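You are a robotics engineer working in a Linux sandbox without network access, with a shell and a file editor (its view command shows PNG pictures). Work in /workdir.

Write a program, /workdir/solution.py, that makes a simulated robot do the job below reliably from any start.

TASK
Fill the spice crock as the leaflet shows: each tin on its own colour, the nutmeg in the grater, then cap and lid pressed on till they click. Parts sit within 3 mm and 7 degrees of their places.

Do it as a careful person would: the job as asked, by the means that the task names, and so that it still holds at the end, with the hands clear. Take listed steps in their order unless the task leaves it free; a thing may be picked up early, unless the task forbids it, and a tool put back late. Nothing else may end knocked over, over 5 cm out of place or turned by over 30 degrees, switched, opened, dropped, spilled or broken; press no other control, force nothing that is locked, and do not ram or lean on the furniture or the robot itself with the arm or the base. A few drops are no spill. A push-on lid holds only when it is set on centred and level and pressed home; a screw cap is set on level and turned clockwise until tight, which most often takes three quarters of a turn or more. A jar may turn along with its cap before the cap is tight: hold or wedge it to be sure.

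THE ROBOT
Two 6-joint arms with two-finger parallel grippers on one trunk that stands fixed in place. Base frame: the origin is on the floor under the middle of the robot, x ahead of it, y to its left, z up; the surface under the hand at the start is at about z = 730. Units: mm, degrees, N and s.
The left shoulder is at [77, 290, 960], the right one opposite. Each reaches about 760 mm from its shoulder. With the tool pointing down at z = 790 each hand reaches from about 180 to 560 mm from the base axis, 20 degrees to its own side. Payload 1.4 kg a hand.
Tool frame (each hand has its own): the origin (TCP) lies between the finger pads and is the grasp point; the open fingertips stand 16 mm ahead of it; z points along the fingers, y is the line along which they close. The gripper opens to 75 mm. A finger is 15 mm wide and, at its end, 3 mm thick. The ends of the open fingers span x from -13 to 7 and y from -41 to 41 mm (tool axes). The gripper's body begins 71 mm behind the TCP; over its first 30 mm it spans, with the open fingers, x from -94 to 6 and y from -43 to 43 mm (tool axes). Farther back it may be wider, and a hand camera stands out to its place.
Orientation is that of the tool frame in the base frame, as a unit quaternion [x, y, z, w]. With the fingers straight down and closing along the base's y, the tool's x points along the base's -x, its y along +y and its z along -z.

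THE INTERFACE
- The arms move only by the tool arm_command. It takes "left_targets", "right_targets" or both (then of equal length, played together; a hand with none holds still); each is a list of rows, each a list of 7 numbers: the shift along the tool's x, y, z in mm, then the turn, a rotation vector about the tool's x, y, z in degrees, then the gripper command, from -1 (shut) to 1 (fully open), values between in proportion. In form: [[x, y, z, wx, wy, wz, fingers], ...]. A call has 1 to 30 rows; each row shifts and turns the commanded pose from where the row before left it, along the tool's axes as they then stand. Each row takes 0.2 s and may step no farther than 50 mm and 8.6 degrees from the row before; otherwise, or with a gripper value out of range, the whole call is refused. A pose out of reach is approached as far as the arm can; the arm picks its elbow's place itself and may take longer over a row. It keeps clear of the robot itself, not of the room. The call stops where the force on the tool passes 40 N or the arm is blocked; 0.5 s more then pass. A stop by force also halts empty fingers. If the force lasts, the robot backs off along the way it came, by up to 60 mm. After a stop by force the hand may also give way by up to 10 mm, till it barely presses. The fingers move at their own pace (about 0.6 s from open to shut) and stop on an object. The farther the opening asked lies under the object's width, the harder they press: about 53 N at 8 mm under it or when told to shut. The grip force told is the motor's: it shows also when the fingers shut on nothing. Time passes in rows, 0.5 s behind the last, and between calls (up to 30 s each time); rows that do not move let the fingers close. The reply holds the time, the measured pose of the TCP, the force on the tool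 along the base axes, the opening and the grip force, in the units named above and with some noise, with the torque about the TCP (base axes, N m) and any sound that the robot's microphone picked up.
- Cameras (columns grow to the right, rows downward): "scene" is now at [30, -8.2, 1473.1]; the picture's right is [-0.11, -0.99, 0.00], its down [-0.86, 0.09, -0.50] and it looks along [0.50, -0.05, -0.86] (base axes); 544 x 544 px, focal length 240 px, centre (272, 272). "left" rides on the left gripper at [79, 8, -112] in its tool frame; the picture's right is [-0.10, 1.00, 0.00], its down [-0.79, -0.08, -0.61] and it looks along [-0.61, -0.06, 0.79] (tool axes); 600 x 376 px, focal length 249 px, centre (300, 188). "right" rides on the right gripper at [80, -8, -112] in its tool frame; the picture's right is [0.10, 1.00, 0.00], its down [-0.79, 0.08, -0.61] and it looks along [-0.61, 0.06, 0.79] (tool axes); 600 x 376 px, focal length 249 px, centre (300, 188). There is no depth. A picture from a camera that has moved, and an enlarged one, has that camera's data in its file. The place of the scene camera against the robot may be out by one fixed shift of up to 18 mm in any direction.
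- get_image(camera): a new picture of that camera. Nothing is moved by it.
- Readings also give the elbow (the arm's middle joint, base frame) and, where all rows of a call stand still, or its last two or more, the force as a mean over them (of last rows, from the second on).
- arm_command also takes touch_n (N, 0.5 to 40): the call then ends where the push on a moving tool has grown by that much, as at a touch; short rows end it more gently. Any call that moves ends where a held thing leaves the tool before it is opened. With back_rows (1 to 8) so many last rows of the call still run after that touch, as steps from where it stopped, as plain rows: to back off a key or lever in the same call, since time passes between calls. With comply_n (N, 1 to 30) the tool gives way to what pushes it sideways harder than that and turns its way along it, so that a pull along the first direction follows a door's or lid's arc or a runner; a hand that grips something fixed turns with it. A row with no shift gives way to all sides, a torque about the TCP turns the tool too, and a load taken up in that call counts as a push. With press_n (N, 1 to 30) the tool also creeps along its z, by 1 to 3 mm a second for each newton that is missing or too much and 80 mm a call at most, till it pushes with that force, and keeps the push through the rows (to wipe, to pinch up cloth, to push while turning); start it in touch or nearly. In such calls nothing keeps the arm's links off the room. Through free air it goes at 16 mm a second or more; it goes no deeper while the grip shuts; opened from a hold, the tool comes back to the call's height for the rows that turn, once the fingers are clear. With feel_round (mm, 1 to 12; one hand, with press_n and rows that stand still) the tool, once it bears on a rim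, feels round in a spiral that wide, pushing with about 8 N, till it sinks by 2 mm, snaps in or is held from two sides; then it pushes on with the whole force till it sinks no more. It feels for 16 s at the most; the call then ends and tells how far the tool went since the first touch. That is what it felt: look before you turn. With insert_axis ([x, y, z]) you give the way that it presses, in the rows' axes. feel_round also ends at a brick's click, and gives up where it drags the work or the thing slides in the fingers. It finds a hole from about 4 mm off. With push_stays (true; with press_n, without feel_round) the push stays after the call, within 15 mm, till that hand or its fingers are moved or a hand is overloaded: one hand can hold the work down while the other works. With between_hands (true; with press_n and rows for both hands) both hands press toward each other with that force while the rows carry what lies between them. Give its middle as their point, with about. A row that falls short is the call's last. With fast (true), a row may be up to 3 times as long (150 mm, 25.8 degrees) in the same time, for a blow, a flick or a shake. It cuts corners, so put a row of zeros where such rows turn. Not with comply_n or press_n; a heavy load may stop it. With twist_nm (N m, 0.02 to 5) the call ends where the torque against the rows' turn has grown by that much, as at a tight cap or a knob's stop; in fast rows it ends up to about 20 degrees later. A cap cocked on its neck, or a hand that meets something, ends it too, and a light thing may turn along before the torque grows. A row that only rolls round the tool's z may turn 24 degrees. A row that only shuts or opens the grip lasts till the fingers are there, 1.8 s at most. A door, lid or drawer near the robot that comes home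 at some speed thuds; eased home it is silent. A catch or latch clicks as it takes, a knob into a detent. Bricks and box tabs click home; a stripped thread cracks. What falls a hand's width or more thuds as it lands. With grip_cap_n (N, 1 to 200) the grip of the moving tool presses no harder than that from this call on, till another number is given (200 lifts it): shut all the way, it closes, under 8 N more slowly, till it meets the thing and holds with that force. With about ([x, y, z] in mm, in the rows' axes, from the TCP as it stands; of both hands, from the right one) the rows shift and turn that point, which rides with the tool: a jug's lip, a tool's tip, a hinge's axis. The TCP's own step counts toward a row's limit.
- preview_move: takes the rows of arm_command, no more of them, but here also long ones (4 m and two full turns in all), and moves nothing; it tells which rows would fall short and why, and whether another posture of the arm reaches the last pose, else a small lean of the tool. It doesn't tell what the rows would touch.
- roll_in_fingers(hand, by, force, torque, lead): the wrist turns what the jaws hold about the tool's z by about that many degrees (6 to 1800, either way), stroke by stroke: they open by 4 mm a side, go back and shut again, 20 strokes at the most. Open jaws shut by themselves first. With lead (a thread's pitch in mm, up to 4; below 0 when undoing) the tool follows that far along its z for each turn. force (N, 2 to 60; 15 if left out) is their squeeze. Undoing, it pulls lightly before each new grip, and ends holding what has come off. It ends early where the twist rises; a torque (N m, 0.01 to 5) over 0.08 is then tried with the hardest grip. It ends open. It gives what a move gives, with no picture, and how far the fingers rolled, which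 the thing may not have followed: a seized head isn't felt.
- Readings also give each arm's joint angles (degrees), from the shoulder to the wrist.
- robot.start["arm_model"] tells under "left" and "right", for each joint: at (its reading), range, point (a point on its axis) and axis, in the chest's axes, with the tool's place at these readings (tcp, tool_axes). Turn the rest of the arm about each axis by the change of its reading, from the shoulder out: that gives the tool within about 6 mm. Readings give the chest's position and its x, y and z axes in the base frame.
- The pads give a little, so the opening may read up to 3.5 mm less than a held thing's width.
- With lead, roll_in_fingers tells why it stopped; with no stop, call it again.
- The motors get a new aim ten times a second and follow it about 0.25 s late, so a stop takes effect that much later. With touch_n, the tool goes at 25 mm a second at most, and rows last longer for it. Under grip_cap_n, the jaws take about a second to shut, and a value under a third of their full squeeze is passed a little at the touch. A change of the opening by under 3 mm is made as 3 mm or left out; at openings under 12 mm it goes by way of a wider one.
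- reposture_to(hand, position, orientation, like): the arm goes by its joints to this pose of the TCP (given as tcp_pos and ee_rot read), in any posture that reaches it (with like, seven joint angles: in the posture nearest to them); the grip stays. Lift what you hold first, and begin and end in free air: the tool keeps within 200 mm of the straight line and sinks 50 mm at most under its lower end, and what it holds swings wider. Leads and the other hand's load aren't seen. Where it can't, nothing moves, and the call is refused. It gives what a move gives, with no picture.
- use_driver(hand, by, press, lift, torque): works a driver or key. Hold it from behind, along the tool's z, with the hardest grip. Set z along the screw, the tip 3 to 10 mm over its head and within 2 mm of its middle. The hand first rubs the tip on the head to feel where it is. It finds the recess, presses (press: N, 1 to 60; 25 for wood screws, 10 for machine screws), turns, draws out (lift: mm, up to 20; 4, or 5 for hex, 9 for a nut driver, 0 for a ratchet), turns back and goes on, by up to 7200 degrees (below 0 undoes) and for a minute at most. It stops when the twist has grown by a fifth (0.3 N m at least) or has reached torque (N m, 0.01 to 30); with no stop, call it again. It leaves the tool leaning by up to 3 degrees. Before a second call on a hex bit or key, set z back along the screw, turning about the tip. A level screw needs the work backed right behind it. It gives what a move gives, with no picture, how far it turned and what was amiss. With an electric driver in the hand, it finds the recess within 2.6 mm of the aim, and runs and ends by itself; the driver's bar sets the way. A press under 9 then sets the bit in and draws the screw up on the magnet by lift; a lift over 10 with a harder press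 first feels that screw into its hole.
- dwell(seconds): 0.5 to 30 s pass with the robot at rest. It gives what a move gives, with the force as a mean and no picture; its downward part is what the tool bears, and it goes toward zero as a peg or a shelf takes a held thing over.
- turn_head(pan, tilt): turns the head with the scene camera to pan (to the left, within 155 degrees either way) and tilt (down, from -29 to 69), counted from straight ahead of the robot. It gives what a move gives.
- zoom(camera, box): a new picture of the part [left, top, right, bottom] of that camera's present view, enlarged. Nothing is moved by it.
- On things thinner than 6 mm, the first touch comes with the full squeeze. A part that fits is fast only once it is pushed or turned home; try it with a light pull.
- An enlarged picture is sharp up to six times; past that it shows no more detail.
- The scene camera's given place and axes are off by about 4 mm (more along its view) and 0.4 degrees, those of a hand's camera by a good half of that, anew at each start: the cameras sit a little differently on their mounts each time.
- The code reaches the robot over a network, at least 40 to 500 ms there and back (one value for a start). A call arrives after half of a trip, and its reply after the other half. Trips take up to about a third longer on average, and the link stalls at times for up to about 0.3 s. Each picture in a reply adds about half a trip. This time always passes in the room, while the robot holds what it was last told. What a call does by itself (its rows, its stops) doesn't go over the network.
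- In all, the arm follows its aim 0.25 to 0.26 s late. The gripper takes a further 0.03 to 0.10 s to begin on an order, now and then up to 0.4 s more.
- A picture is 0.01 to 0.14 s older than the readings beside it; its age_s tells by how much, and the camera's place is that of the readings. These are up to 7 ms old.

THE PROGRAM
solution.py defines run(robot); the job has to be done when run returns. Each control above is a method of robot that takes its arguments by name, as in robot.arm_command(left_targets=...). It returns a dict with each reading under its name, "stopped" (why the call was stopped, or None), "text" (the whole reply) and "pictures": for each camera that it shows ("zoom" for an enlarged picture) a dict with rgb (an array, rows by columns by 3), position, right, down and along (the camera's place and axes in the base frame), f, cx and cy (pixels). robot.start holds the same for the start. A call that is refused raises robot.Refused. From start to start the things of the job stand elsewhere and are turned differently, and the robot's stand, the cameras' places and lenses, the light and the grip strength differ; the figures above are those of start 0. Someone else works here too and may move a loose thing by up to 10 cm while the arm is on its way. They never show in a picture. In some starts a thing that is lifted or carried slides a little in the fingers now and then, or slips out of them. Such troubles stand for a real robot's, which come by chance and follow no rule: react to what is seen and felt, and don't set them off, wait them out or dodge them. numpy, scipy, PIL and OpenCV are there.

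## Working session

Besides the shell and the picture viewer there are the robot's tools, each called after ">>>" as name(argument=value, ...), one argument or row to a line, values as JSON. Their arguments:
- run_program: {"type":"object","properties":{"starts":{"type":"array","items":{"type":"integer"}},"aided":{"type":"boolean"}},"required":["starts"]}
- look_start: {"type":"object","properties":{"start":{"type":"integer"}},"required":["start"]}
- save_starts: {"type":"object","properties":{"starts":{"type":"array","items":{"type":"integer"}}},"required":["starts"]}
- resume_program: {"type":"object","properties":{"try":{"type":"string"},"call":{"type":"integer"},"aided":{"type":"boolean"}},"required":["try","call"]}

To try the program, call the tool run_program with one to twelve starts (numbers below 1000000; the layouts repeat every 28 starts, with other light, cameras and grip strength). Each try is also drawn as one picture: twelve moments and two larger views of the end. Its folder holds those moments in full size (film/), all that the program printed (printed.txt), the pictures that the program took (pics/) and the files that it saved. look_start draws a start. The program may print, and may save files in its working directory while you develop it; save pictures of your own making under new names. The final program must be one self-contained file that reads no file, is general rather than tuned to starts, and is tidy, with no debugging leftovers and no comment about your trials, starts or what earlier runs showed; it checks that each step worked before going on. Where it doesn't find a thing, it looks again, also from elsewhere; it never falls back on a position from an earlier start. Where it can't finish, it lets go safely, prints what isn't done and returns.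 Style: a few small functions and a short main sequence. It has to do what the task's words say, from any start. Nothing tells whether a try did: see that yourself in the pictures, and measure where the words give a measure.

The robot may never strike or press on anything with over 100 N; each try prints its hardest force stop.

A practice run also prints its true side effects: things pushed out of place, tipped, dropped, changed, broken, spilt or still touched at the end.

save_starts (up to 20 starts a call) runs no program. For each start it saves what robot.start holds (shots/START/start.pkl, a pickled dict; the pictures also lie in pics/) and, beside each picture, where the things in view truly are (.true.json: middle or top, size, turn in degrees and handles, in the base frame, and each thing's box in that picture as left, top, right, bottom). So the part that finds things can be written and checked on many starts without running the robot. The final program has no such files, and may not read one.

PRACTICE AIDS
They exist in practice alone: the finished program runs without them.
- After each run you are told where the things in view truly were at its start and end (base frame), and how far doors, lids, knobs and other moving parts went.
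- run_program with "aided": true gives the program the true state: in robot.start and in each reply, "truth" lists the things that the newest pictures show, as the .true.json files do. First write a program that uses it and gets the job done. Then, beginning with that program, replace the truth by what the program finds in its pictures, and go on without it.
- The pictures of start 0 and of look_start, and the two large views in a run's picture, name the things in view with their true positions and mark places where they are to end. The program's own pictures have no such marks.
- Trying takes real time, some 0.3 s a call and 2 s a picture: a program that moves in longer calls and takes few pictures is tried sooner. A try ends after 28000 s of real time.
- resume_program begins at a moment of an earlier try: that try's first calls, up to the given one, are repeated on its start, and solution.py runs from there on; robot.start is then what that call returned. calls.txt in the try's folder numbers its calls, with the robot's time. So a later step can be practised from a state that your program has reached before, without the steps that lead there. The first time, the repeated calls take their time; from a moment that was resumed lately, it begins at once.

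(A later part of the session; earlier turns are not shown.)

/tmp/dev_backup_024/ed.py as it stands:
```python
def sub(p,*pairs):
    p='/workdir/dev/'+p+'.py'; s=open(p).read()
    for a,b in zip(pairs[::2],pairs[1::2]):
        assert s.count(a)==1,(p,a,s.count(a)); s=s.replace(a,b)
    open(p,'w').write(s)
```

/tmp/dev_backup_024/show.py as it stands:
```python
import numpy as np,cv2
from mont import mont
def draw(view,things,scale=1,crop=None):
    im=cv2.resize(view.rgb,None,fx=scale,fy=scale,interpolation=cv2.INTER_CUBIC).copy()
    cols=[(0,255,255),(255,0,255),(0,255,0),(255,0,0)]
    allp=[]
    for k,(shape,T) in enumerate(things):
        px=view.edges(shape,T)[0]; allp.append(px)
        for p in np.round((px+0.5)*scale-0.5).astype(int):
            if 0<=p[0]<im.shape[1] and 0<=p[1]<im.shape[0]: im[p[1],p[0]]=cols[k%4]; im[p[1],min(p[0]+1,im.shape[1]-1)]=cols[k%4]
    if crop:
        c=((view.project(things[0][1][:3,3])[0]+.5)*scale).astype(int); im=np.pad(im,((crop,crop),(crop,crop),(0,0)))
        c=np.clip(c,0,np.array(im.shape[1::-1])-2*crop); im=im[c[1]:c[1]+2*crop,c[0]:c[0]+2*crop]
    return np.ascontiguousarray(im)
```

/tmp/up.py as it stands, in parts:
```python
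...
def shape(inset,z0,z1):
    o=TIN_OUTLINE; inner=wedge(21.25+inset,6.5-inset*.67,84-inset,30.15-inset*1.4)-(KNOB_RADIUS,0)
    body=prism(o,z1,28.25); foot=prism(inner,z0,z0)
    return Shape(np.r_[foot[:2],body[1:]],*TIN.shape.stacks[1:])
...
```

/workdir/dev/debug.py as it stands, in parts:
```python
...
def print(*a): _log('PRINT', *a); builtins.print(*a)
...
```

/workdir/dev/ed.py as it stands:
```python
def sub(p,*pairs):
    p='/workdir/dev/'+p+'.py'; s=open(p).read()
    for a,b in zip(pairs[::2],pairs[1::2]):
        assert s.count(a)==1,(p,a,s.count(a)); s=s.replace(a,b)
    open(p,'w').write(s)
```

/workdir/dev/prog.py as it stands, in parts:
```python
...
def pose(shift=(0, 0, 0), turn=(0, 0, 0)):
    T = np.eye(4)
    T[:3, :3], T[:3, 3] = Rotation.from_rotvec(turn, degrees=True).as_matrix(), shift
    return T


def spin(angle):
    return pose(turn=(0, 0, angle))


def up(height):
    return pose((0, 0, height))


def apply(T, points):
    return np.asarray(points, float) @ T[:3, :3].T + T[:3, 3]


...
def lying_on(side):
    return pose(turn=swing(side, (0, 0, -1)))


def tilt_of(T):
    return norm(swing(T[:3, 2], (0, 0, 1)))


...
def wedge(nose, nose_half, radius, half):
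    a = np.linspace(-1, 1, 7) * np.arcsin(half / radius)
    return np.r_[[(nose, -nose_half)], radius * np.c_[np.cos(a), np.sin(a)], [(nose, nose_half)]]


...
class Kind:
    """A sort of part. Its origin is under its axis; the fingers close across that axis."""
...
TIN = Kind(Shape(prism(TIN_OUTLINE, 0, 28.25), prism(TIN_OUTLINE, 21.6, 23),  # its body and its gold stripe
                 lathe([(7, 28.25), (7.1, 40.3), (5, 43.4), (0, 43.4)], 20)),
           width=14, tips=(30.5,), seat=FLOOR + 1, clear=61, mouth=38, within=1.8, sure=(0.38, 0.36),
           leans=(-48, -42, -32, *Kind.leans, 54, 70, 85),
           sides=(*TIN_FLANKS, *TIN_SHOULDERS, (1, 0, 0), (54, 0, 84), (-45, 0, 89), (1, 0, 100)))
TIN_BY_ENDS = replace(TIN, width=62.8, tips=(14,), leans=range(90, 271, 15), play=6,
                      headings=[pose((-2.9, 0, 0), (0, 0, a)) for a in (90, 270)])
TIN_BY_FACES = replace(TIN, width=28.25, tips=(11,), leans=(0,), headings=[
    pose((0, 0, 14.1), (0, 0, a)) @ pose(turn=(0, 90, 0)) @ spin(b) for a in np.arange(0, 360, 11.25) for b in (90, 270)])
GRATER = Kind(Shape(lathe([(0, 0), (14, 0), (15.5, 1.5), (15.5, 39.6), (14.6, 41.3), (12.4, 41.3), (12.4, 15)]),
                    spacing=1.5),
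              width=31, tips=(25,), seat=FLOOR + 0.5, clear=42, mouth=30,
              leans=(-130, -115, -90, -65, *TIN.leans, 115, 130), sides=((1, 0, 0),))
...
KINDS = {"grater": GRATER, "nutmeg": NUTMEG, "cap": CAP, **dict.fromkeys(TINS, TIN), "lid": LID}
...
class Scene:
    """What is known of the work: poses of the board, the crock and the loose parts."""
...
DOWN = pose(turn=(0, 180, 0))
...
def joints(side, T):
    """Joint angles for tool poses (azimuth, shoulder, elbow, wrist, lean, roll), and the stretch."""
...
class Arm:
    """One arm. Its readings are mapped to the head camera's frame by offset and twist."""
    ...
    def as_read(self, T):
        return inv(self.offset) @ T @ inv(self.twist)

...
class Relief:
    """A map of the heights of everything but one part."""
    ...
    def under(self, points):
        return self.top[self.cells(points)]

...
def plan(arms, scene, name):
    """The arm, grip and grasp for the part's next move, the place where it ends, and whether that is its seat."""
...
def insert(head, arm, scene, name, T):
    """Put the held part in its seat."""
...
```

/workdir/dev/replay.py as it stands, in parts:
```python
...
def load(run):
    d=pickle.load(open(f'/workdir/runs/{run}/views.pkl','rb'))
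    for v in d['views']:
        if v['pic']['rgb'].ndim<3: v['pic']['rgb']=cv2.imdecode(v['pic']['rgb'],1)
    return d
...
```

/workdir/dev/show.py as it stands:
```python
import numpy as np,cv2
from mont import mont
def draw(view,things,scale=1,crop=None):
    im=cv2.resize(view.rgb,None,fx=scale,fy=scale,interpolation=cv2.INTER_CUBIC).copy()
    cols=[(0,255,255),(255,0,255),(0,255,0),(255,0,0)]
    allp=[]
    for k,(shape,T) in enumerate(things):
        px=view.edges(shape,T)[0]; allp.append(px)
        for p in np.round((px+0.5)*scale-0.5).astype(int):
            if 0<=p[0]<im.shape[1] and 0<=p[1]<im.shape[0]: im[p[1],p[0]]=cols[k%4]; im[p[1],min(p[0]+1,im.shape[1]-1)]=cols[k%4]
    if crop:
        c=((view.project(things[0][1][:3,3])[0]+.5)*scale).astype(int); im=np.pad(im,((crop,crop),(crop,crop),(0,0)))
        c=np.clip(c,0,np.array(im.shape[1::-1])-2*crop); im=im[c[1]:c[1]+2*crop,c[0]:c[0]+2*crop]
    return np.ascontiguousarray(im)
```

```bash
cd /workdir; cat dev/t_grater.py | head -50; cat dev/t_lying.py | head -60; cat dev/replay.py; cat dev/build.py; cat dev/only.py
```

```text
from replay import *
import os
from multiprocessing import Pool
def feats(tile,T,score):
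    v=tile.view; a=tile.agreement('grater',T)
    if a==0: return None
    top=v.outline(apply(T,lathe([(6,42)]).reshape(-1,3))); wide=v.outline(apply(T,lathe([(10,42)]).reshape(-1,3)))
    facing=unit(v.eye-T[:3,3])@T[:3,2]; m=tile.colours[top].mean() if top.any() else 0
    old=0.85 if facing<0.1 else np.clip(0.5-0.6*m,0.5,1.1)
    px=np.clip(v.project(apply(T,lathe([(13.6,41.3)])[0]))[0].round().astype(int),0,v.size-1)
    rim=tile.colours[px[:,1],px[:,0]].mean(1)
    return dict(T=T,score=score,suits=a/old,facing=facing,mouth=m,wide=tile.colours[wide].mean() if wide.any() else 0,rim=np.median(rim),rimlo=np.percentile(rim,20))
def findings(tiles,sc):
    rel=Relief(replace(sc,loose={}),but='grater',margin=1); F=[]
    for t in tiles: t.leave_out(sc.solids('grater'))
    spots=sorted((s for t in tiles for s in t.candidates('grater')),key=lambda s:-s[0])[:24]
    for k,(_,t,px) in enumerate(spots):
        for P,s in recognise(t.view,rel,GRATER,px):
            P=settle(t.view,rel,GRATER.shape,mouth_first(t.view,P)); f=feats(t,P,s)
            if f and s>0.2: f['k']=k; F.append(f)
    return F
def one(run):
    if not os.path.exists(f'/workdir/runs/{run}/views.pkl'): return []
    d=pickle.load(open(f'/workdir/runs/{run}/views.pkl','rb')); out=[]; last=None
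    for k,v in enumerate(d['views']):
        if 'scene' not in v or v['scene'][4]: continue
        tr=next((d['views'][k+i]['truth'].get('grater') for i in (2,1,0) if d['views'][k+i]['truth'].get('grater')),None)
        if not tr or 'centre' not in tr or last==tuple(tr['centre']) or len(out)>2: continue
        last=tuple(tr['centre']); b,c,bays,loose,seated=v['scene']; sc=Scene(b,c,bays,{n:T for n,T in loose.items() if n not in('grater','nutmeg')},[])
        for i in range(3):
            p=d['views'][k+i]['pic']
            if p['rgb'].ndim<3: p['rgb']=cv2.imdecode(p['rgb'],1)
        crock=next(x['truth']['crock']['centre'] for x in d['views'][k::-1] if 'crock' in x['truth'])
        true=np.array(tr['centre'])-crock+c[:3,3]+(0,0,17)
        out.append((run,k,true,tr['tilt'],findings([Tile(view(d,k+i),sc) for i in range(3)],sc)))
    return out
if __name__=='__main__':
    runs=sorted(r.split('/')[-1] for r in glob.glob('/workdir/runs/*') if any(r.split('/')[-1].startswith(a) for a in sys.argv[1:]))
    with Pool(2,maxtasksperchild=1) as p: A=[x for r in p.imap(one,runs) for x in r]
    pickle.dump(A,open('/tmp/grater.pkl','wb')); print(len(A))
from replay import *
import resource
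class R: start=pickle.load(open('/workdir/shots/0/start.pkl','rb'))
def one(i):
    sc=pickle.load(open('/tmp/sc155.pkl','rb')); arms=(Arm(R,'left',1),Arm(R,'right',-1)); rng=np.random.default_rng(i); t=time.time(); name='cloves'
    for a in arms: a.offset=pose((0,0,sc.floor-742))
    if i:
        rel=Relief(sc,but=name,margin=6)
        while True:
            T=pose((rng.uniform(300,640),rng.uniform(-520,-100),0))@spin(rng.uniform(0,360))@lying_on(TIN.sides[(0,1,4)[i%3]])
            p=apply(T,TIN.shape.points); u=rel.under(p)
            if np.ptp(u)<2: break
        sc.loose[name]=up(u.max()-p[:,2].min())@T
    T=sc.loose[name]; s=f'{i} {T[:3,3].round()} knob{np.degrees(np.arctan2(T[1,2],T[0,2])):.0f} '
    for k in range(6):
        try: arm,grip,g,(T,rest),final=plan(arms,sc,name)
        except Trouble as e: s+='FAIL'; break
        tl=lambda P: f'{tilt_of(P@g@DOWN):.0f}/{np.degrees(np.arcsin((P@g)[2,1])):.0f}'
        s+=f'{arm.name[0]}{ {TIN:"",TIN_BY_ENDS:"E",TIN_BY_FACES:"F"}[grip]} {tl(sc.loose[name])}>{tl(T)} t{tilt_of(T):.0f}'+('.' if final else ' | ')
        if final: break
        sc.loose[name]=rest
    return s+f' {time.time()-t:.0f}s {resource.getrusage(0).ru_maxrss//1024}MB'
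from multiprocessing import Pool
with Pool(2) as p:
    for r in p.imap(one,range(36)): print(r,flush=True)
import sys,pickle,time,glob; sys.path.insert(0,'/workdir/dev')
import prog
from prog import *
from show import *
np.set_printoptions(precision=1,suppress=True,linewidth=200)
def load(run):
    d=pickle.load(open(f'/workdir/runs/{run}/views.pkl','rb'))
    for v in d['views']:
        if v['pic']['rgb'].ndim<3: v['pic']['rgb']=cv2.imdecode(v['pic']['rgb'],1)
    return d
def view(d,k):
    r=d['views'][k]; return View(r['pic'],r['camera'],[(Shape(*s),T) for s,T in r['screens']])
def ang(T): return f'{T[:3,3]} tilt{tilt_of(T):.1f} yaw{np.degrees(np.arctan2(T[1,0],T[0,0])):.1f}'
import json
from PIL import Image
def pic(run,n):
    f=glob.glob(f'/workdir/runs/{run}/pics/{n:03d}_*.png')[0]; p=json.load(open(f[:-3]+'json')); p['rgb']=np.array(Image.open(f).convert('RGB')); return p
def pview(run,n,screens=()):
    p=pic(run,n); return View(p,camera_pose(p),screens)
import sys,os
d=os.path.dirname(os.path.abspath(__file__))
def text(parts): return ''.join(open(f'{d}/{p}.py').read().rstrip('\n')+'\n\n\n' for p in parts if os.path.exists(f'{d}/{p}.py')).rstrip('\n')+'\n'
PARTS=['p1_geometry','p2_vision','p3_arm','p4_plan','p5_survey','p6_job']
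open(f'{d}/prog.py','w').write(text(PARTS))
if len(sys.argv)>1 and sys.argv[1]!='lib':
    extra=[a for a in sys.argv[1:] if a!='final']
    open(f'{d}/../solution.py','w').write(text(PARTS+extra))
_move0, _effort0 = move, effort
def move(head, arms, scene, name):
    if scene.seated: raise KeyError('test done')
    if 'first' not in _D:
        _D['first'] = max(TINS, key=lambda n: tilt_of(scene.loose[n]) if n in scene.loose else 0)
        old = dict(KINDS); KINDS.clear(); KINDS.update({_D['first']: TIN, **old}); _D['force'] = 1
    try: return _move0(head, arms, scene, scene.todo[0])
    finally: _D['force'] = 0
def effort(arms, relief, kind, places, opened=1.0):
    return _effort0(arms, relief, kind, places, opened) + (30 if _D.get('force') and kind is TIN and len(places) == 1 and opened == 1 else 0)
```

```bash
cd /workdir; cat dev/debug.py; cat dev/rep.sh; grep -n "plan\|Trouble\|sight" runs/030_start173/log.txt | head -40
```

```text
import sys, time, pickle, functools, traceback, json, os, builtins
sys.path.insert(0, '/workdir/dev')
from truth import short
from show import draw
from PIL import Image
np.set_printoptions(precision=1, suppress=True, linewidth=220)
_LOG = open('log.txt', 'w', buffering=1); _D = dict(depth=0, views=[], truth={}, t=0, n=0, fresh={})
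def _log(*a): builtins.print('  ' * _D['depth'] + ' '.join(str(x) for x in a), file=_LOG)
def print(*a): _log('PRINT', *a); builtins.print(*a)
def _p(T): return f'{T[:3,3]}'
def _ang(T): return f'tilt{tilt_of(T):.1f} yaw{np.degrees(np.arctan2(T[1,0],T[0,0])):.1f}'
def _wrap(name, before=None, after=None, owner=None):
    f = getattr(owner, name) if owner else globals()[name]
    @functools.wraps(f)
    def g(*a, **k):
        if before: _log(f'[{_D["t"]:.0f} #{_D["n"]}]', name, before(*a, **k))
        _D['depth'] += bool(before)
        try: r = f(*a, **k)
        except Trouble as e:
            if not hasattr(e, 'told'): _log('TROUBLE', e); e.told = 1
            raise
        finally: _D['depth'] -= bool(before)
        if after:
            m = after(r, *a, **k)
            if m: _log(name, '->', m)
        return r
    setattr(owner, name, g) if owner else globals().__setitem__(name, g)
class _Robot:
    def __init__(s, r): s._r, s.start, s.Refused = r, r.start, r.Refused
    def __getattr__(s, n):
        def call(**k):
            r = getattr(s._r, n)(**k); _D['t'] = r.get('time', _D['t']); _D['n'] += 1
            if n == 'zoom': _D['fresh'] = {short(t['name']): t for t in r.get('truth') or []}
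            for t in r.get('truth') or []:
                o = _D['truth'].get(short(t['name'])); _D['truth'][short(t['name'])] = t
                if o and 'centre' in t and norm(np.subtract(o['centre'], t['centre'])) > 2.5 and short(t['name']) != _D.get('part'): _log('MOVED', short(t['name']), o['centre'], t['centre'], t.get('tilt'))
            if n == 'arm_command':
                h = 'left' if 'left_targets' in k else 'right'
                extra = {a: b for a, b in r.items() if not a.startswith(('stop', 'left', 'right', 'chest', 'head')) and a not in ('time', 'text', 'pictures', 'truth')}
                opts = {a: b for a, b in k.items() if 'targets' not in a and a != 'insert_axis'}
                if r['stopped'] or extra or 'press_n' in opts: _log('CMD', _D['n'], opts, 'stopped:', (r['stopped'] or '')[:110], extra, 'F', r[h + '_force'], 'w', r[h + '_width'], r[h + '_tcp_pos'])
            return r
        return call
_view_init = View.__init__
def _init(self, picture, camera, screens=()):
    _view_init(self, picture, camera, screens); self.rec = dict(pic=picture, camera=camera, screens=[(s.stacks, T) for s, T in screens], fits=[], n=_D['n'], seated=list(_D['scene'].seated) if 'scene' in _D else [], truth=_D['fresh'])
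    self.k = len(_D['views']); _D['views'].append(self.rec)
    self.rec['pic'] = {**picture, 'rgb': cv2.imencode('.png', picture['rgb'])[1]}
View.__init__ = _init
def _name(shape): return next((n for n, k in KINDS.items() if k.shape is shape), 'board' if shape is BOARD else 'crock' if len(shape.stacks) > 2 else 'fingers').replace('turmeric', 'tin')
def _note(view, shape, T, score, start):
    if _D.get('quiet'): return
    _log(f'v{view.k} {_name(shape)} {score:.2f}', _p(T), _ang(T), 'moved', change_between(start, T))
    view.rec['fits'].append((_name(shape), T, score)); view.drawn = getattr(view, 'drawn', {}); view.drawn[_name(shape)] = (shape, T)
    os.makedirs('fits', exist_ok=True); Image.fromarray(draw(view, list(view.drawn.values()))).save(f'fits/v{view.k:03d}.jpg', quality=92)
def _quiet(f, note=None):
    def g(*a, **k):
        q = _D.get('quiet'); _D['quiet'] = 1
        try: r = f(*a, **k)
        finally: _D['quiet'] = q
        if note: note(r, *a)
        return r
    return g
search = _quiet(search)
locate = _quiet(locate, lambda r, view, shape, T, *a: _note(view, shape, *r, T))
fit = _quiet(fit, lambda r, view, shape, T, *a: _note(view, shape, *r, T))
find = _quiet(find)
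_filled = Scene.filled_crock
def _fc(self): _D['scene'] = self; return _filled(self)
Scene.filled_crock = _fc
def _surveyed(r, tiles, head, scene):
    old = _D.get('loose', {}); _D['loose'] = dict(scene.loose); _D['views'][tiles[0].view.k]['scene'] = (scene.board, scene.crock, scene.bays, dict(scene.loose), list(scene.seated))
    return f'v{tiles[0].view.k} ' + ' | '.join(f'{n} {v:.2f}' + (f' {_p(scene.loose[n])} {_ang(scene.loose[n])}' if n in scene.loose and (n not in old or norm((old[n] - scene.loose[n])[:3, 3]) > 5) else '') for n, v in r.items() if n not in old or n not in scene.loose or v < .4 or norm((old[n] - scene.loose[n])[:3, 3]) > 5)
_wrap('survey', None, _surveyed)
def _lean(G): return f'lean {np.degrees(np.arctan2(-G[2,0], -G[2,2])):.0f}'
def _q(arm, T): q, s = joints(arm.side, arm.as_read(T)); return f'q{np.round(q).astype(int)} s{s:.0f}'
def _planned(r, arms, scene, name):
    _D['part'] = name; how = {TIN_BY_ENDS: 'ENDS', TIN_BY_FACES: 'FACES'}.get(r[1], ''); r = r[:1] + r[2:]
    return f'{name} {how} {_true(name)} seen {_ang(scene.loose[name])} {r[0].name} {_lean(r[1])} pick {_q(r[0], scene.loose[name] @ r[1])} put {_p(r[2][0])} {_q(r[0], r[2][0] @ r[1])} final {r[3]}'
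_wrap('plan', None, _planned)
_wrap('insert', lambda head, arm, scene, name, *a: f'{arm.name} {name}')
_wrap('lower', None, lambda r, arm, name, seat: f'{r} {name} {change_between(seat, arm.part)[:5]}')
_wrap('stays_in', None, lambda r, head, view, scene, name: f'{name} {r} {_true(name)}')
for _n in ('pick', 'set_down', 'let_go'): _wrap(_n, lambda arm, scene, name, *a: f'{arm.name} {name}')
_wrap('calibrate', lambda head, arm, scene: arm.name, lambda r, head, arm, scene: f'offset {_p(arm.offset)} twist {turn_of(arm.twist)} mount {(arm.mount - arm.given_mount)[:3,3]}')
_wrap('reach', None, lambda r, arm, T, *a, **k: f'off {change_between(T, arm.tool)}', Arm)
_wrap('set_fingers', None, lambda r, arm, o, **k: None if o else f'w {arm.width}', Arm)
def _true(name):
    t = _D['truth']
    if name not in t or 'crock' not in t: return ''
    d = np.subtract(t[name]['centre'], t['crock']['centre'])
    if name in TINS: return f'true r{norm(d[:2]):.1f} z{t[name]["centre"][2]} t{t[name]["tilt"]}'
    return f'true {d[:2]} z{t[name]["centre"][2]} t{t[name]["tilt"]}'
def _lined(r, head, arm, scene, name):
    _D['seat'] = r; return f'{change_between(r, arm.part)[:5]} {_true(name)}'
_wrap('line_up', None, _lined)
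for _n in ('press', 'bend'): _wrap(_n, None, lambda r, arm, *a, **k: f'at {change_between(_D["seat"], arm.part)[:5]} F{arm.force}' if arm.held is not None and 'seat' in _D and norm((_D['seat'] - arm.part)[:3, 3]) < 50 else None, Arm)
_run = run
def run(robot):
    t0 = time.time()
    try: _run(_Robot(robot))
    except Exception: _log(traceback.format_exc()[-700:]); print(traceback.format_exc()[-100:])
    _log('END', _D['scene'].seated if 'scene' in _D else '')
    _log('END', _D['t'], 'real', time.time() - t0, 'cpu', time.process_time(), 'MB', __import__('resource').getrusage(0).ru_maxrss // 1024)
    pickle.dump(dict(views=_D['views'], truth=_D['truth'], bays=_D['scene'].bays if 'scene' in _D else None), open('views.pkl', 'wb'))
#!/bin/bash
# summary of debug logs: dev/rep.sh 019
cd /workdir
for d in runs/$1_start*; do echo "== $d $(grep END $d/log.txt | tail -1 | cut -c1-24) moves $(grep -c 'plan ->' $d/log.txt) looks/lineup $(grep -c ' crock 0' $d/log.txt)"
grep -h "MOVED\|PRINT L\|PRINT S\|PRINT The t\|stays_in.*False\|lower -> False\|feel_round\|stopped: s\|thud\|Error" $d/log.txt | grep -v "MOVED nutmeg" | sed 's/  */ /g' | cut -c1-150; done
18:plan -> grater  true [150. 436.] z745.0 t90 seen tilt86.2 yaw-9.2 left lean 130 pick q[  8  26  52  70 -10  13] s463 put [356.1 331.1 758.4] q[ -5  57 110  47  44 -96] s297 final False
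41:plan -> grater  true [198. 355.] z746.0 t90 seen tilt91.0 yaw-66.2 left lean 70 pick q[   6   18   39   48  -12 -106] s487 put [356.  331.  759.2] q[ 29  48  95  36 -17 -57] s347 final False
50:plan -> grater  true [198. 355.] z746.0 t90 seen tilt91.0 yaw-68.6 left lean 70 pick q[   7   18   38   47  -13 -105] s489 put [356.  331.  759.2] q[ 29  49  95  36 -17 -57] s347 final False
64:plan -> grater  true [198. 355.] z746.0 t90 seen tilt91.1 yaw-67.2 left lean 85 pick q[   2   16   28   35    4 -109] s501 put [356.  331.  759.3] q[ 23  56 104  45  -5 -65] s320 final False
```

```bash
cd /workdir/dev; cp -r ../dev /tmp/dev_v2_backup 2>/dev/null; python3 - <<'E'
import sys; sys.path.insert(0,'/workdir/dev')
from ed import sub
sub('p1_geometry',
'''TIN_OUTLINE = wedge(''','''def edgeways(height):
    """The headings for a grip whose fingers close along a part's axis, about a point at this height."""
    return [pose((0, 0, height), (0, 0, a)) @ pose(turn=(0, 90, 0)) @ spin(b)
            for a in np.arange(0, 360, 11.25) for b in (90, 270)]


TIN_OUTLINE = wedge(''',
'''TIN_BY_FACES = replace(TIN, width=28.25, tips=(11,), leans=(0,), headings=[
    pose((0, 0, 14.1), (0, 0, a)) @ pose(turn=(0, 90, 0)) @ spin(b) for a in np.arange(0, 360, 11.25) for b in (90, 270)])
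''','''TIN_BY_FACES = replace(TIN, width=28.25, tips=(11,), leans=(0,), headings=edgeways(14.1))
''',
'''NUTMEG = Kind(''','''GRATER_BY_ENDS = replace(GRATER, width=41.3, tips=(-9,), leans=(0,), headings=edgeways(20.6))
NUTMEG = Kind(''',
'''TINS = "turmeric"''','''WHEN_FALLEN = {TIN: (TIN_BY_ENDS, TIN_BY_FACES), GRATER: (GRATER_BY_ENDS,)}  # further grips
TINS = "turmeric"''',
'''        fallen = name in TINS and tilt_of(self.loose[name]) > 60
        return (TIN, TIN_BY_ENDS, TIN_BY_FACES) if fallen else (KINDS[name],)
''','''        kind = KINDS[name]
        return (kind, *WHEN_FALLEN.get(kind, ())) if tilt_of(self.loose[name]) > 60 else (kind,)
''')
sub('p4_plan','onto = heading if kind is TIN else puts[kind][place, arm, :, lean].argmin()','onto = heading if kind is TIN else puts[grip][place, arm, :, lean].argmin()')
sub('debug',"{TIN_BY_ENDS: 'ENDS', TIN_BY_FACES: 'FACES'}","{TIN_BY_ENDS: 'ENDS', TIN_BY_FACES: 'FACES', GRATER_BY_ENDS: 'ENDS'}")
E
python3 build.py lib
cat > t_gends.py <<'E'
from replay import *
import resource
class R: start=pickle.load(open('/workdir/shots/0/start.pkl','rb'))
d=pickle.load(open('/workdir/runs/030_start173/views.pkl','rb'))
S=[v['scene'] for v in d['views'] if 'scene' in v][0]; del d
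def one(i):
    b,c,bays,loose,seated=S; sc=Scene(b,c,bays,dict(loose),[]); arms=(Arm(R,'left',1),Arm(R,'right',-1)); rng=np.random.default_rng(i); t=time.time(); name='grater'
    for a in arms: a.offset=pose((0,0,sc.floor-742))
    rel=Relief(sc,but=name,margin=6)
    if i:
        while True:
            T=pose((rng.uniform(300,640) if i%2 else rng.uniform(640,760),rng.uniform(0,520),0))@spin(rng.uniform(0,360))@lying_on((1,0,0))
            p=apply(T,GRATER.shape.points); u=rel.under(p)
            if np.ptp(u)<2: break
        sc.loose[name]=up(u.max()-p[:,2].min())@T
    T=sc.loose[name]; s=f'{i} {T[:3,3].round()} mouth{np.degrees(np.arctan2(T[1,2],T[0,2])):.0f} '
    for k in range(6):
        try: arm,grip,g,(T,rest),final=plan(arms,sc,name)
        except Trouble as e: s+='FAIL'; break
        tl=lambda P: f'{tilt_of(P@g@DOWN):.0f}/{np.degrees(np.arcsin((P@g)[2,1])):.0f}/s{joints(arm.side,arm.as_read(P@g))[1]:.0f}'
        s+=f'{arm.name[0]}{ {GRATER:"",GRATER_BY_ENDS:"E"}[grip]} {tl(sc.loose[name])}>{tl(T)} t{tilt_of(T):.0f}'+('.' if final else ' | ')
        if final: break
        sc.loose[name]=rest
    return s+f' {time.time()-t:.0f}s {resource.getrusage(0).ru_maxrss//1024}MB'
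from multiprocessing import Pool
with Pool(2) as p:
    for r in p.imap(one,range(30)): print(r,flush=True)
E
time python3 t_gends.py
```

```text
0 [645. 367. 758.] mouth-6 l 44/-0/s456>44/-0/s280 t86 | l 42/-0/s397>44/0/s426 t0. 2s 82MB
1 [474. 494. 759.] mouth52 lE 11/0/s454>23/0/s432 t90 | l 46/-0/s468>44/0/s426 t0. 4s 84MB
2 [671. 155. 759.] mouth-67 FAIL 2s 85MB
3 [329. 123. 759.] mouth-72 lE 11/-0/s379>23/0/s432 t90 | lE 23/0/s432>0/-0/s345 t90 | l 42/-0/s410>48/0/s411 t0. 6s 84MB
4 [753. 266. 759.] mouth-9 FAIL 2s 85MB
5 [397.  28. 759.] mouth138 l 42/0/s245>48/0/s394 t0 | r 20/0/s443>20/0/s450 t0. 2s 85MB
6 [705. 179. 759.] mouth133 FAIL 2s 85MB
7 [513. 467. 759.] mouth-81 lE 11/0/s454>23/0/s432 t90 | lE 23/0/s432>0/0/s345 t90 | l 42/-0/s410>48/0/s411 t0. 6s 84MB
8 [679. 513. 759.] mouth115 lE 45/0/s489>23/0/s432 t90 | l 46/0/s468>44/0/s426 t0. 4s 85MB
9 [596. 149. 805.] mouth-143 lE 34/0/s447>23/0/s432 t90 | lE 23/0/s432>0/0/s345 t90 | l 42/-0/s410>48/0/s411 t0. 6s 85MB
10 [755. 108. 759.] mouth-62 FAIL 2s 84MB
11 [344. 260. 759.] mouth-143 lE 11/-0/s325>23/0/s432 t90 | lE 23/0/s432>0/-0/s345 t90 | l 42/-0/s410>48/0/s411 t0. 6s 84MB
12 [670. 492. 759.] mouth68 FAIL 2s 85MB
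13 [328. 228. 759.] mouth-66 r 42/0/s477>48/0/s396 t0 | r 20/0/s253>20/0/s450 t0. 2s 85MB
14 [740. 188. 759.] mouth-107 FAIL 2s 84MB
15 [536. 424. 759.] mouth124 l 42/0/s449>48/0/s411 t0. 2s 85MB
16 [708. 224. 759.] mouth34 FAIL 2s 84MB
17 [446. 318. 771.] mouth-95 l 42/0/s381>48/0/s394 t0 | r 20/0/s443>20/0/s450 t0. 2s 85MB
18 [688. 373. 759.] mouth101 lE 45/0/s466>23/0/s432 t90 | l 46/0/s468>44/0/s426 t0. 4s 84MB
19 [443. 481. 759.] mouth99 lE 11/0/s406>23/0/s432 t90 | l 46/-0/s468>44/0/s426 t0. 4s 85MB
20 [674. 240. 759.] mouth44 lE 45/0/s504>23/0/s432 t90 | l 46/0/s468>44/0/s426 t0. 4s 84MB
21 [330. 328. 759.] mouth-7 lE 11/-0/s303>23/0/s432 t90 | lE 23/0/s432>0/-0/s345 t90 | l 42/-0/s410>48/0/s411 t0. 6s 85MB
22 [684. 104. 759.] mouth32 FAIL 2s 84MB
23 [536. 334. 771.] mouth46 lE 23/0/s439>23/0/s432 t90 | l 46/0/s468>44/0/s426 t0. 4s 84MB
24 [701. 293. 759.] mouth-155 FAIL 2s 85MB
25 [355.   0. 759.] mouth78 l 42/0/s329>48/0/s394 t0 | r 20/0/s443>20/0/s450 t0. 2s 85MB
26 [699. 122. 759.] mouth24 FAIL 2s 84MB
27 [410. 484. 759.] mouth-76 lE 0/-0/s414>23/0/s432 t90 | lE 23/0/s432>23/0/s432 t90 | lE 23/0/s432>23/0/s432 t90 | lE 23/0/s432>23/0/s432 t90 | lE 23/0/s432>23/0/s432 t90 | lE 23/0/s432>23/0/s432 t90 |  12s 85MB
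28 [742. 460. 759.] mouth-84 FAIL 2s 84MB
29 [317. 263. 759.] mouth-173 lE 11/-0/s259>23/0/s432 t90 | lE 23/0/s432>0/-0/s345 t90 | l 42/-0/s410>48/0/s411 t0. 6s 84MB
real	0m56.212s
user	1m46.727s
sys	0m0.414s
```

```bash
cd /workdir; sed -n 1,80p runs/030_start173/log.txt | cut -c1-260
```

```text
v1 crock 0.70 [515.3 -69.8 755.1] tilt0.1 yaw-0.4 moved [ 2.9 -0.4 -5.1 -0.  -0.   0.3]
v0 board 0.66 [518.3 -70.2 755.1] tilt0.0 yaw-0.4 moved [ 0.2 -2.  -0.   0.   0.  -0. ]
[9 #6] calibrate left
  v2 fingers 0.39 [430.1 -16.2 894.4] tilt165.8 yaw140.1 moved [-3.1 -1.4 -2.8 -0.  -0.   0. ]
  v3 crock 0.67 [526.2 -65.7 748. ] tilt1.2 yaw-2.3 moved [10.9  4.1 -7.1  0.1 -1.2 -1.9]
  v4 crock 0.67 [515.5 -69.7 755.1] tilt0.1 yaw-0.5 moved [-0. -0.  0. -0. -0. -0.]
  v5 crock 0.69 [515.3 -69.8 755. ] tilt0.1 yaw-0.4 moved [ 0. -0. -0. -0.  0.  0.]
calibrate -> offset [-9.5 -6.8  8.8] twist [ 0.4  0.8 -2. ] mount [-2.2  3.  -2.4]
[24 #12] calibrate right
  v6 fingers 0.38 [483.9 -82.9 892.4] tilt166.1 yaw-152.7 moved [ 0.6 -0.1 -3.2  0.1  0.1 -0. ]
  v7 crock 0.62 [516.7 -63.9 740.8] tilt3.2 yaw-5.2 moved [  1.4   5.9 -14.2   1.    3.1  -4.8]
  v8 crock 0.67 [515.5 -69.7 755.1] tilt0.1 yaw-0.6 moved [-0.  -0.   0.  -0.  -0.  -0.1]
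  v9 crock 0.69 [515.3 -69.8 755. ] tilt0.1 yaw-0.4 moved [ 0.  0. -0. -0.  0.  0.]
calibrate -> offset [-8.  -6.4 12.6] twist [ 1.  -2.2 -5.3] mount [-0.3  0.4 -3.2]
v10 crock 0.67 [515.5 -69.7 755.1] tilt0.1 yaw-0.6 moved [-0.  -0.   0.   0.  -0.  -0.1]
v11 crock 0.69 [515.3 -69.8 755. ] tilt0.1 yaw-0.4 moved [ 0. -0. -0. -0.  0.  0.]
survey -> v12 lid 0.60 [550.2 169.9 756.1] tilt0.6 yaw-0.3 | turmeric 0.61 [ 566.3 -228.7  755.5] tilt0.8 yaw170.1 | bay 0.58 [ 359.3 -389.6  743.2] tilt0.2 yaw-172.2 | paprika 0.55 [ 457.4 -295.5  755.5] tilt0.9 yaw-115.5 | juniper 0.42 [ 562.7 -546.4  753.4]
plan -> grater  true [150. 436.] z745.0 t90 seen tilt86.2 yaw-9.2 left lean 130 pick q[  8  26  52  70 -10  13] s463 put [356.1 331.1 758.4] q[ -5  57 110  47  44 -96] s297 final False
[38 #23] pick left grater
  v15 grater 0.07 [652.  352.3 772.9] tilt84.3 yaw-4.6 moved [  7.2 -14.3  14.5  -0.1  -1.9   2.8]
  TROUBLE the grater is not where it was
PRINT Looking again: the grater is not where it was.
v16 crock 0.67 [515.5 -69.7 755.1] tilt0.1 yaw-0.6 moved [-0.   0.   0.   0.  -0.  -0.1]
v17 crock 0.69 [515.3 -69.8 755. ] tilt0.1 yaw-0.4 moved [ 0.  0. -0. -0.  0.  0.]
survey -> v18 grater 0.49 [703.1 302.2 758.6] tilt89.8 yaw-50.9
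TROUBLE no grasp takes the grater to its seat
PRINT Looking again: no grasp takes the grater to its seat.
v21 crock 0.67 [515.4 -69.7 755.1] tilt0.1 yaw-0.7 moved [-0.  -0.   0.   0.  -0.  -0.2]
v22 crock 0.69 [515.3 -69.8 755. ] tilt0.1 yaw-0.4 moved [ 0.  0. -0. -0.  0.  0.]
survey -> v23 grater 0.31 [678.1  38.  758.6] tilt89.9 yaw-115.3
TROUBLE no grasp takes the grater to its seat
PRINT Looking again: no grasp takes the grater to its seat.
v27 crock 0.67 [515.5 -69.7 755.1] tilt0.1 yaw-0.6 moved [-0.  -0.   0.   0.  -0.  -0.1]
v28 crock 0.69 [515.3 -69.8 755. ] tilt0.1 yaw-0.4 moved [ 0.  0. -0. -0.  0.  0.]
survey -> v29 grater 0.28 [677.7 -12.2 758.6] tilt90.0 yaw-28.4
TROUBLE no grasp takes the grater to its seat
PRINT Looking again: no grasp takes the grater to its seat.
v33 crock 0.67 [515.5 -69.7 755.1] tilt0.1 yaw-0.6 moved [-0.  -0.   0.   0.  -0.  -0.1]
v34 crock 0.69 [515.3 -69.8 755. ] tilt0.1 yaw-0.5 moved [ 0. -0. -0. -0.  0.  0.]
survey -> v35 grater 0.27 [696.  254.7 759.1] tilt91.0 yaw-66.2
plan -> grater  true [198. 355.] z746.0 t90 seen tilt91.0 yaw-66.2 left lean 70 pick q[   6   18   39   48  -12 -106] s487 put [356.  331.  759.2] q[ 29  48  95  36 -17 -57] s347 final False
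[79 #49] pick left grater
  v39 grater 0.51 [717.1 266.1 758.3] tilt91.2 yaw-134.7 moved [21.  11.4 -0.8 -2.6  4.4  6.9]
TROUBLE no grasp takes the grater to its seat
PRINT Looking again: no grasp takes the grater to its seat.
v40 crock 0.67 [515.5 -69.7 755.1] tilt0.1 yaw-0.6 moved [-0.  -0.   0.   0.  -0.  -0.1]
v41 crock 0.69 [515.3 -69.8 755. ] tilt0.1 yaw-0.4 moved [-0.  0. -0. -0.  0.  0.]
survey -> v42 grater 0.24
survey -> v48 grater 0.29
plan -> grater  true [198. 355.] z746.0 t90 seen tilt91.0 yaw-68.6 left lean 70 pick q[   7   18   38   47  -13 -105] s489 put [356.  331.  759.2] q[ 29  49  95  36 -17 -57] s347 final False
[259 #70] pick left grater
  v52 grater 0.55 [717.5 267.2 758.8] tilt91.2 yaw11.1 moved [22.1 12.9 -0.4  1.3 -2.9  8.2]
TROUBLE no grasp takes the grater to its seat
PRINT Looking again: no grasp takes the grater to its seat.
v53 crock 0.67 [515.4 -69.8 755.1] tilt0.1 yaw-0.6 moved [-0.  -0.   0.   0.  -0.  -0.1]
v54 crock 0.69 [515.3 -69.8 755. ] tilt0.1 yaw-0.4 moved [-0. -0. -0. -0.  0. -0.]
survey -> v55 grater 0.26 [ 648.7 -197.1  758.9] tilt90.0 yaw-16.1
TROUBLE no grasp takes the grater to its seat
PRINT Looking again: no grasp takes the grater to its seat.
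v59 crock 0.67 [515.5 -69.7 755.1] tilt0.1 yaw-0.6 moved [-0.  -0.   0.   0.  -0.  -0.1]
v60 crock 0.69 [515.3 -69.8 755. ] tilt0.1 yaw-0.4 moved [ 0.  0. -0. -0.  0.  0.]
survey -> v61 grater 0.25 [695.4 254.6 759.3] tilt91.3 yaw-65.1
survey -> v67 grater 0.32
plan -> grater  true [198. 355.] z746.0 t90 seen tilt91.1 yaw-67.2 left lean 85 pick q[   2   16   28   35    4 -109] s501 put [356.  331.  759.3] q[ 23  56 104  45  -5 -65] s320 final False
[390 #97] pick left grater
  v71 grater 0.48 [718.5 267.5 758.9] tilt90.2 yaw-130.8 moved [22.8 12.6 -0.5  0.4  1.1  8. ]
TROUBLE no grasp takes the grater to its seat
PRINT Looking again: no grasp takes the grater to its seat.
v72 crock 0.67 [515.5 -69.7 755.1] tilt0.1 yaw-0.5 moved [-0. -0.  0. -0. -0. -0.]
v73 crock 0.69 [515.3 -69.8 755. ] tilt0.1 yaw-0.4 moved [ 0.  0. -0. -0.  0.  0.]
survey -> v74 grater 0.22 [ 642.9 -290.5  794.2] tilt133.8 yaw0.2
survey -> v80 grater 0.27
TROUBLE no grasp takes the grater to its seat
PRINT Looking again: no grasp takes the grater to its seat.
v84 crock 0.67 [515.5 -69.7 755.1] tilt0.1 yaw-0.6 moved [-0.  -0.   0.   0.  -0.  -0.1]
v85 crock 0.69 [515.3 -69.8 755. ] tilt0.1 yaw-0.5 moved [ 0.  0. -0. -0.  0.  0.]
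survey -> v86 grater 0.24 [553.  -69.  817.6] tilt128.7 yaw-1.4
survey -> v92 grater 0.31
TROUBLE no grasp takes the grater to its seat
PRINT Looking again: no grasp takes the grater to its seat.
```

```bash
cd /workdir; for p in p1_geometry p4_plan debug; do cp /tmp/dev_v2_backup/$p.py dev/$p.py; done; rm dev/t_gends.py; python3 dev/build.py final; cmp solution.py dev/final_v2.txt && echo same
```

```text
same
```

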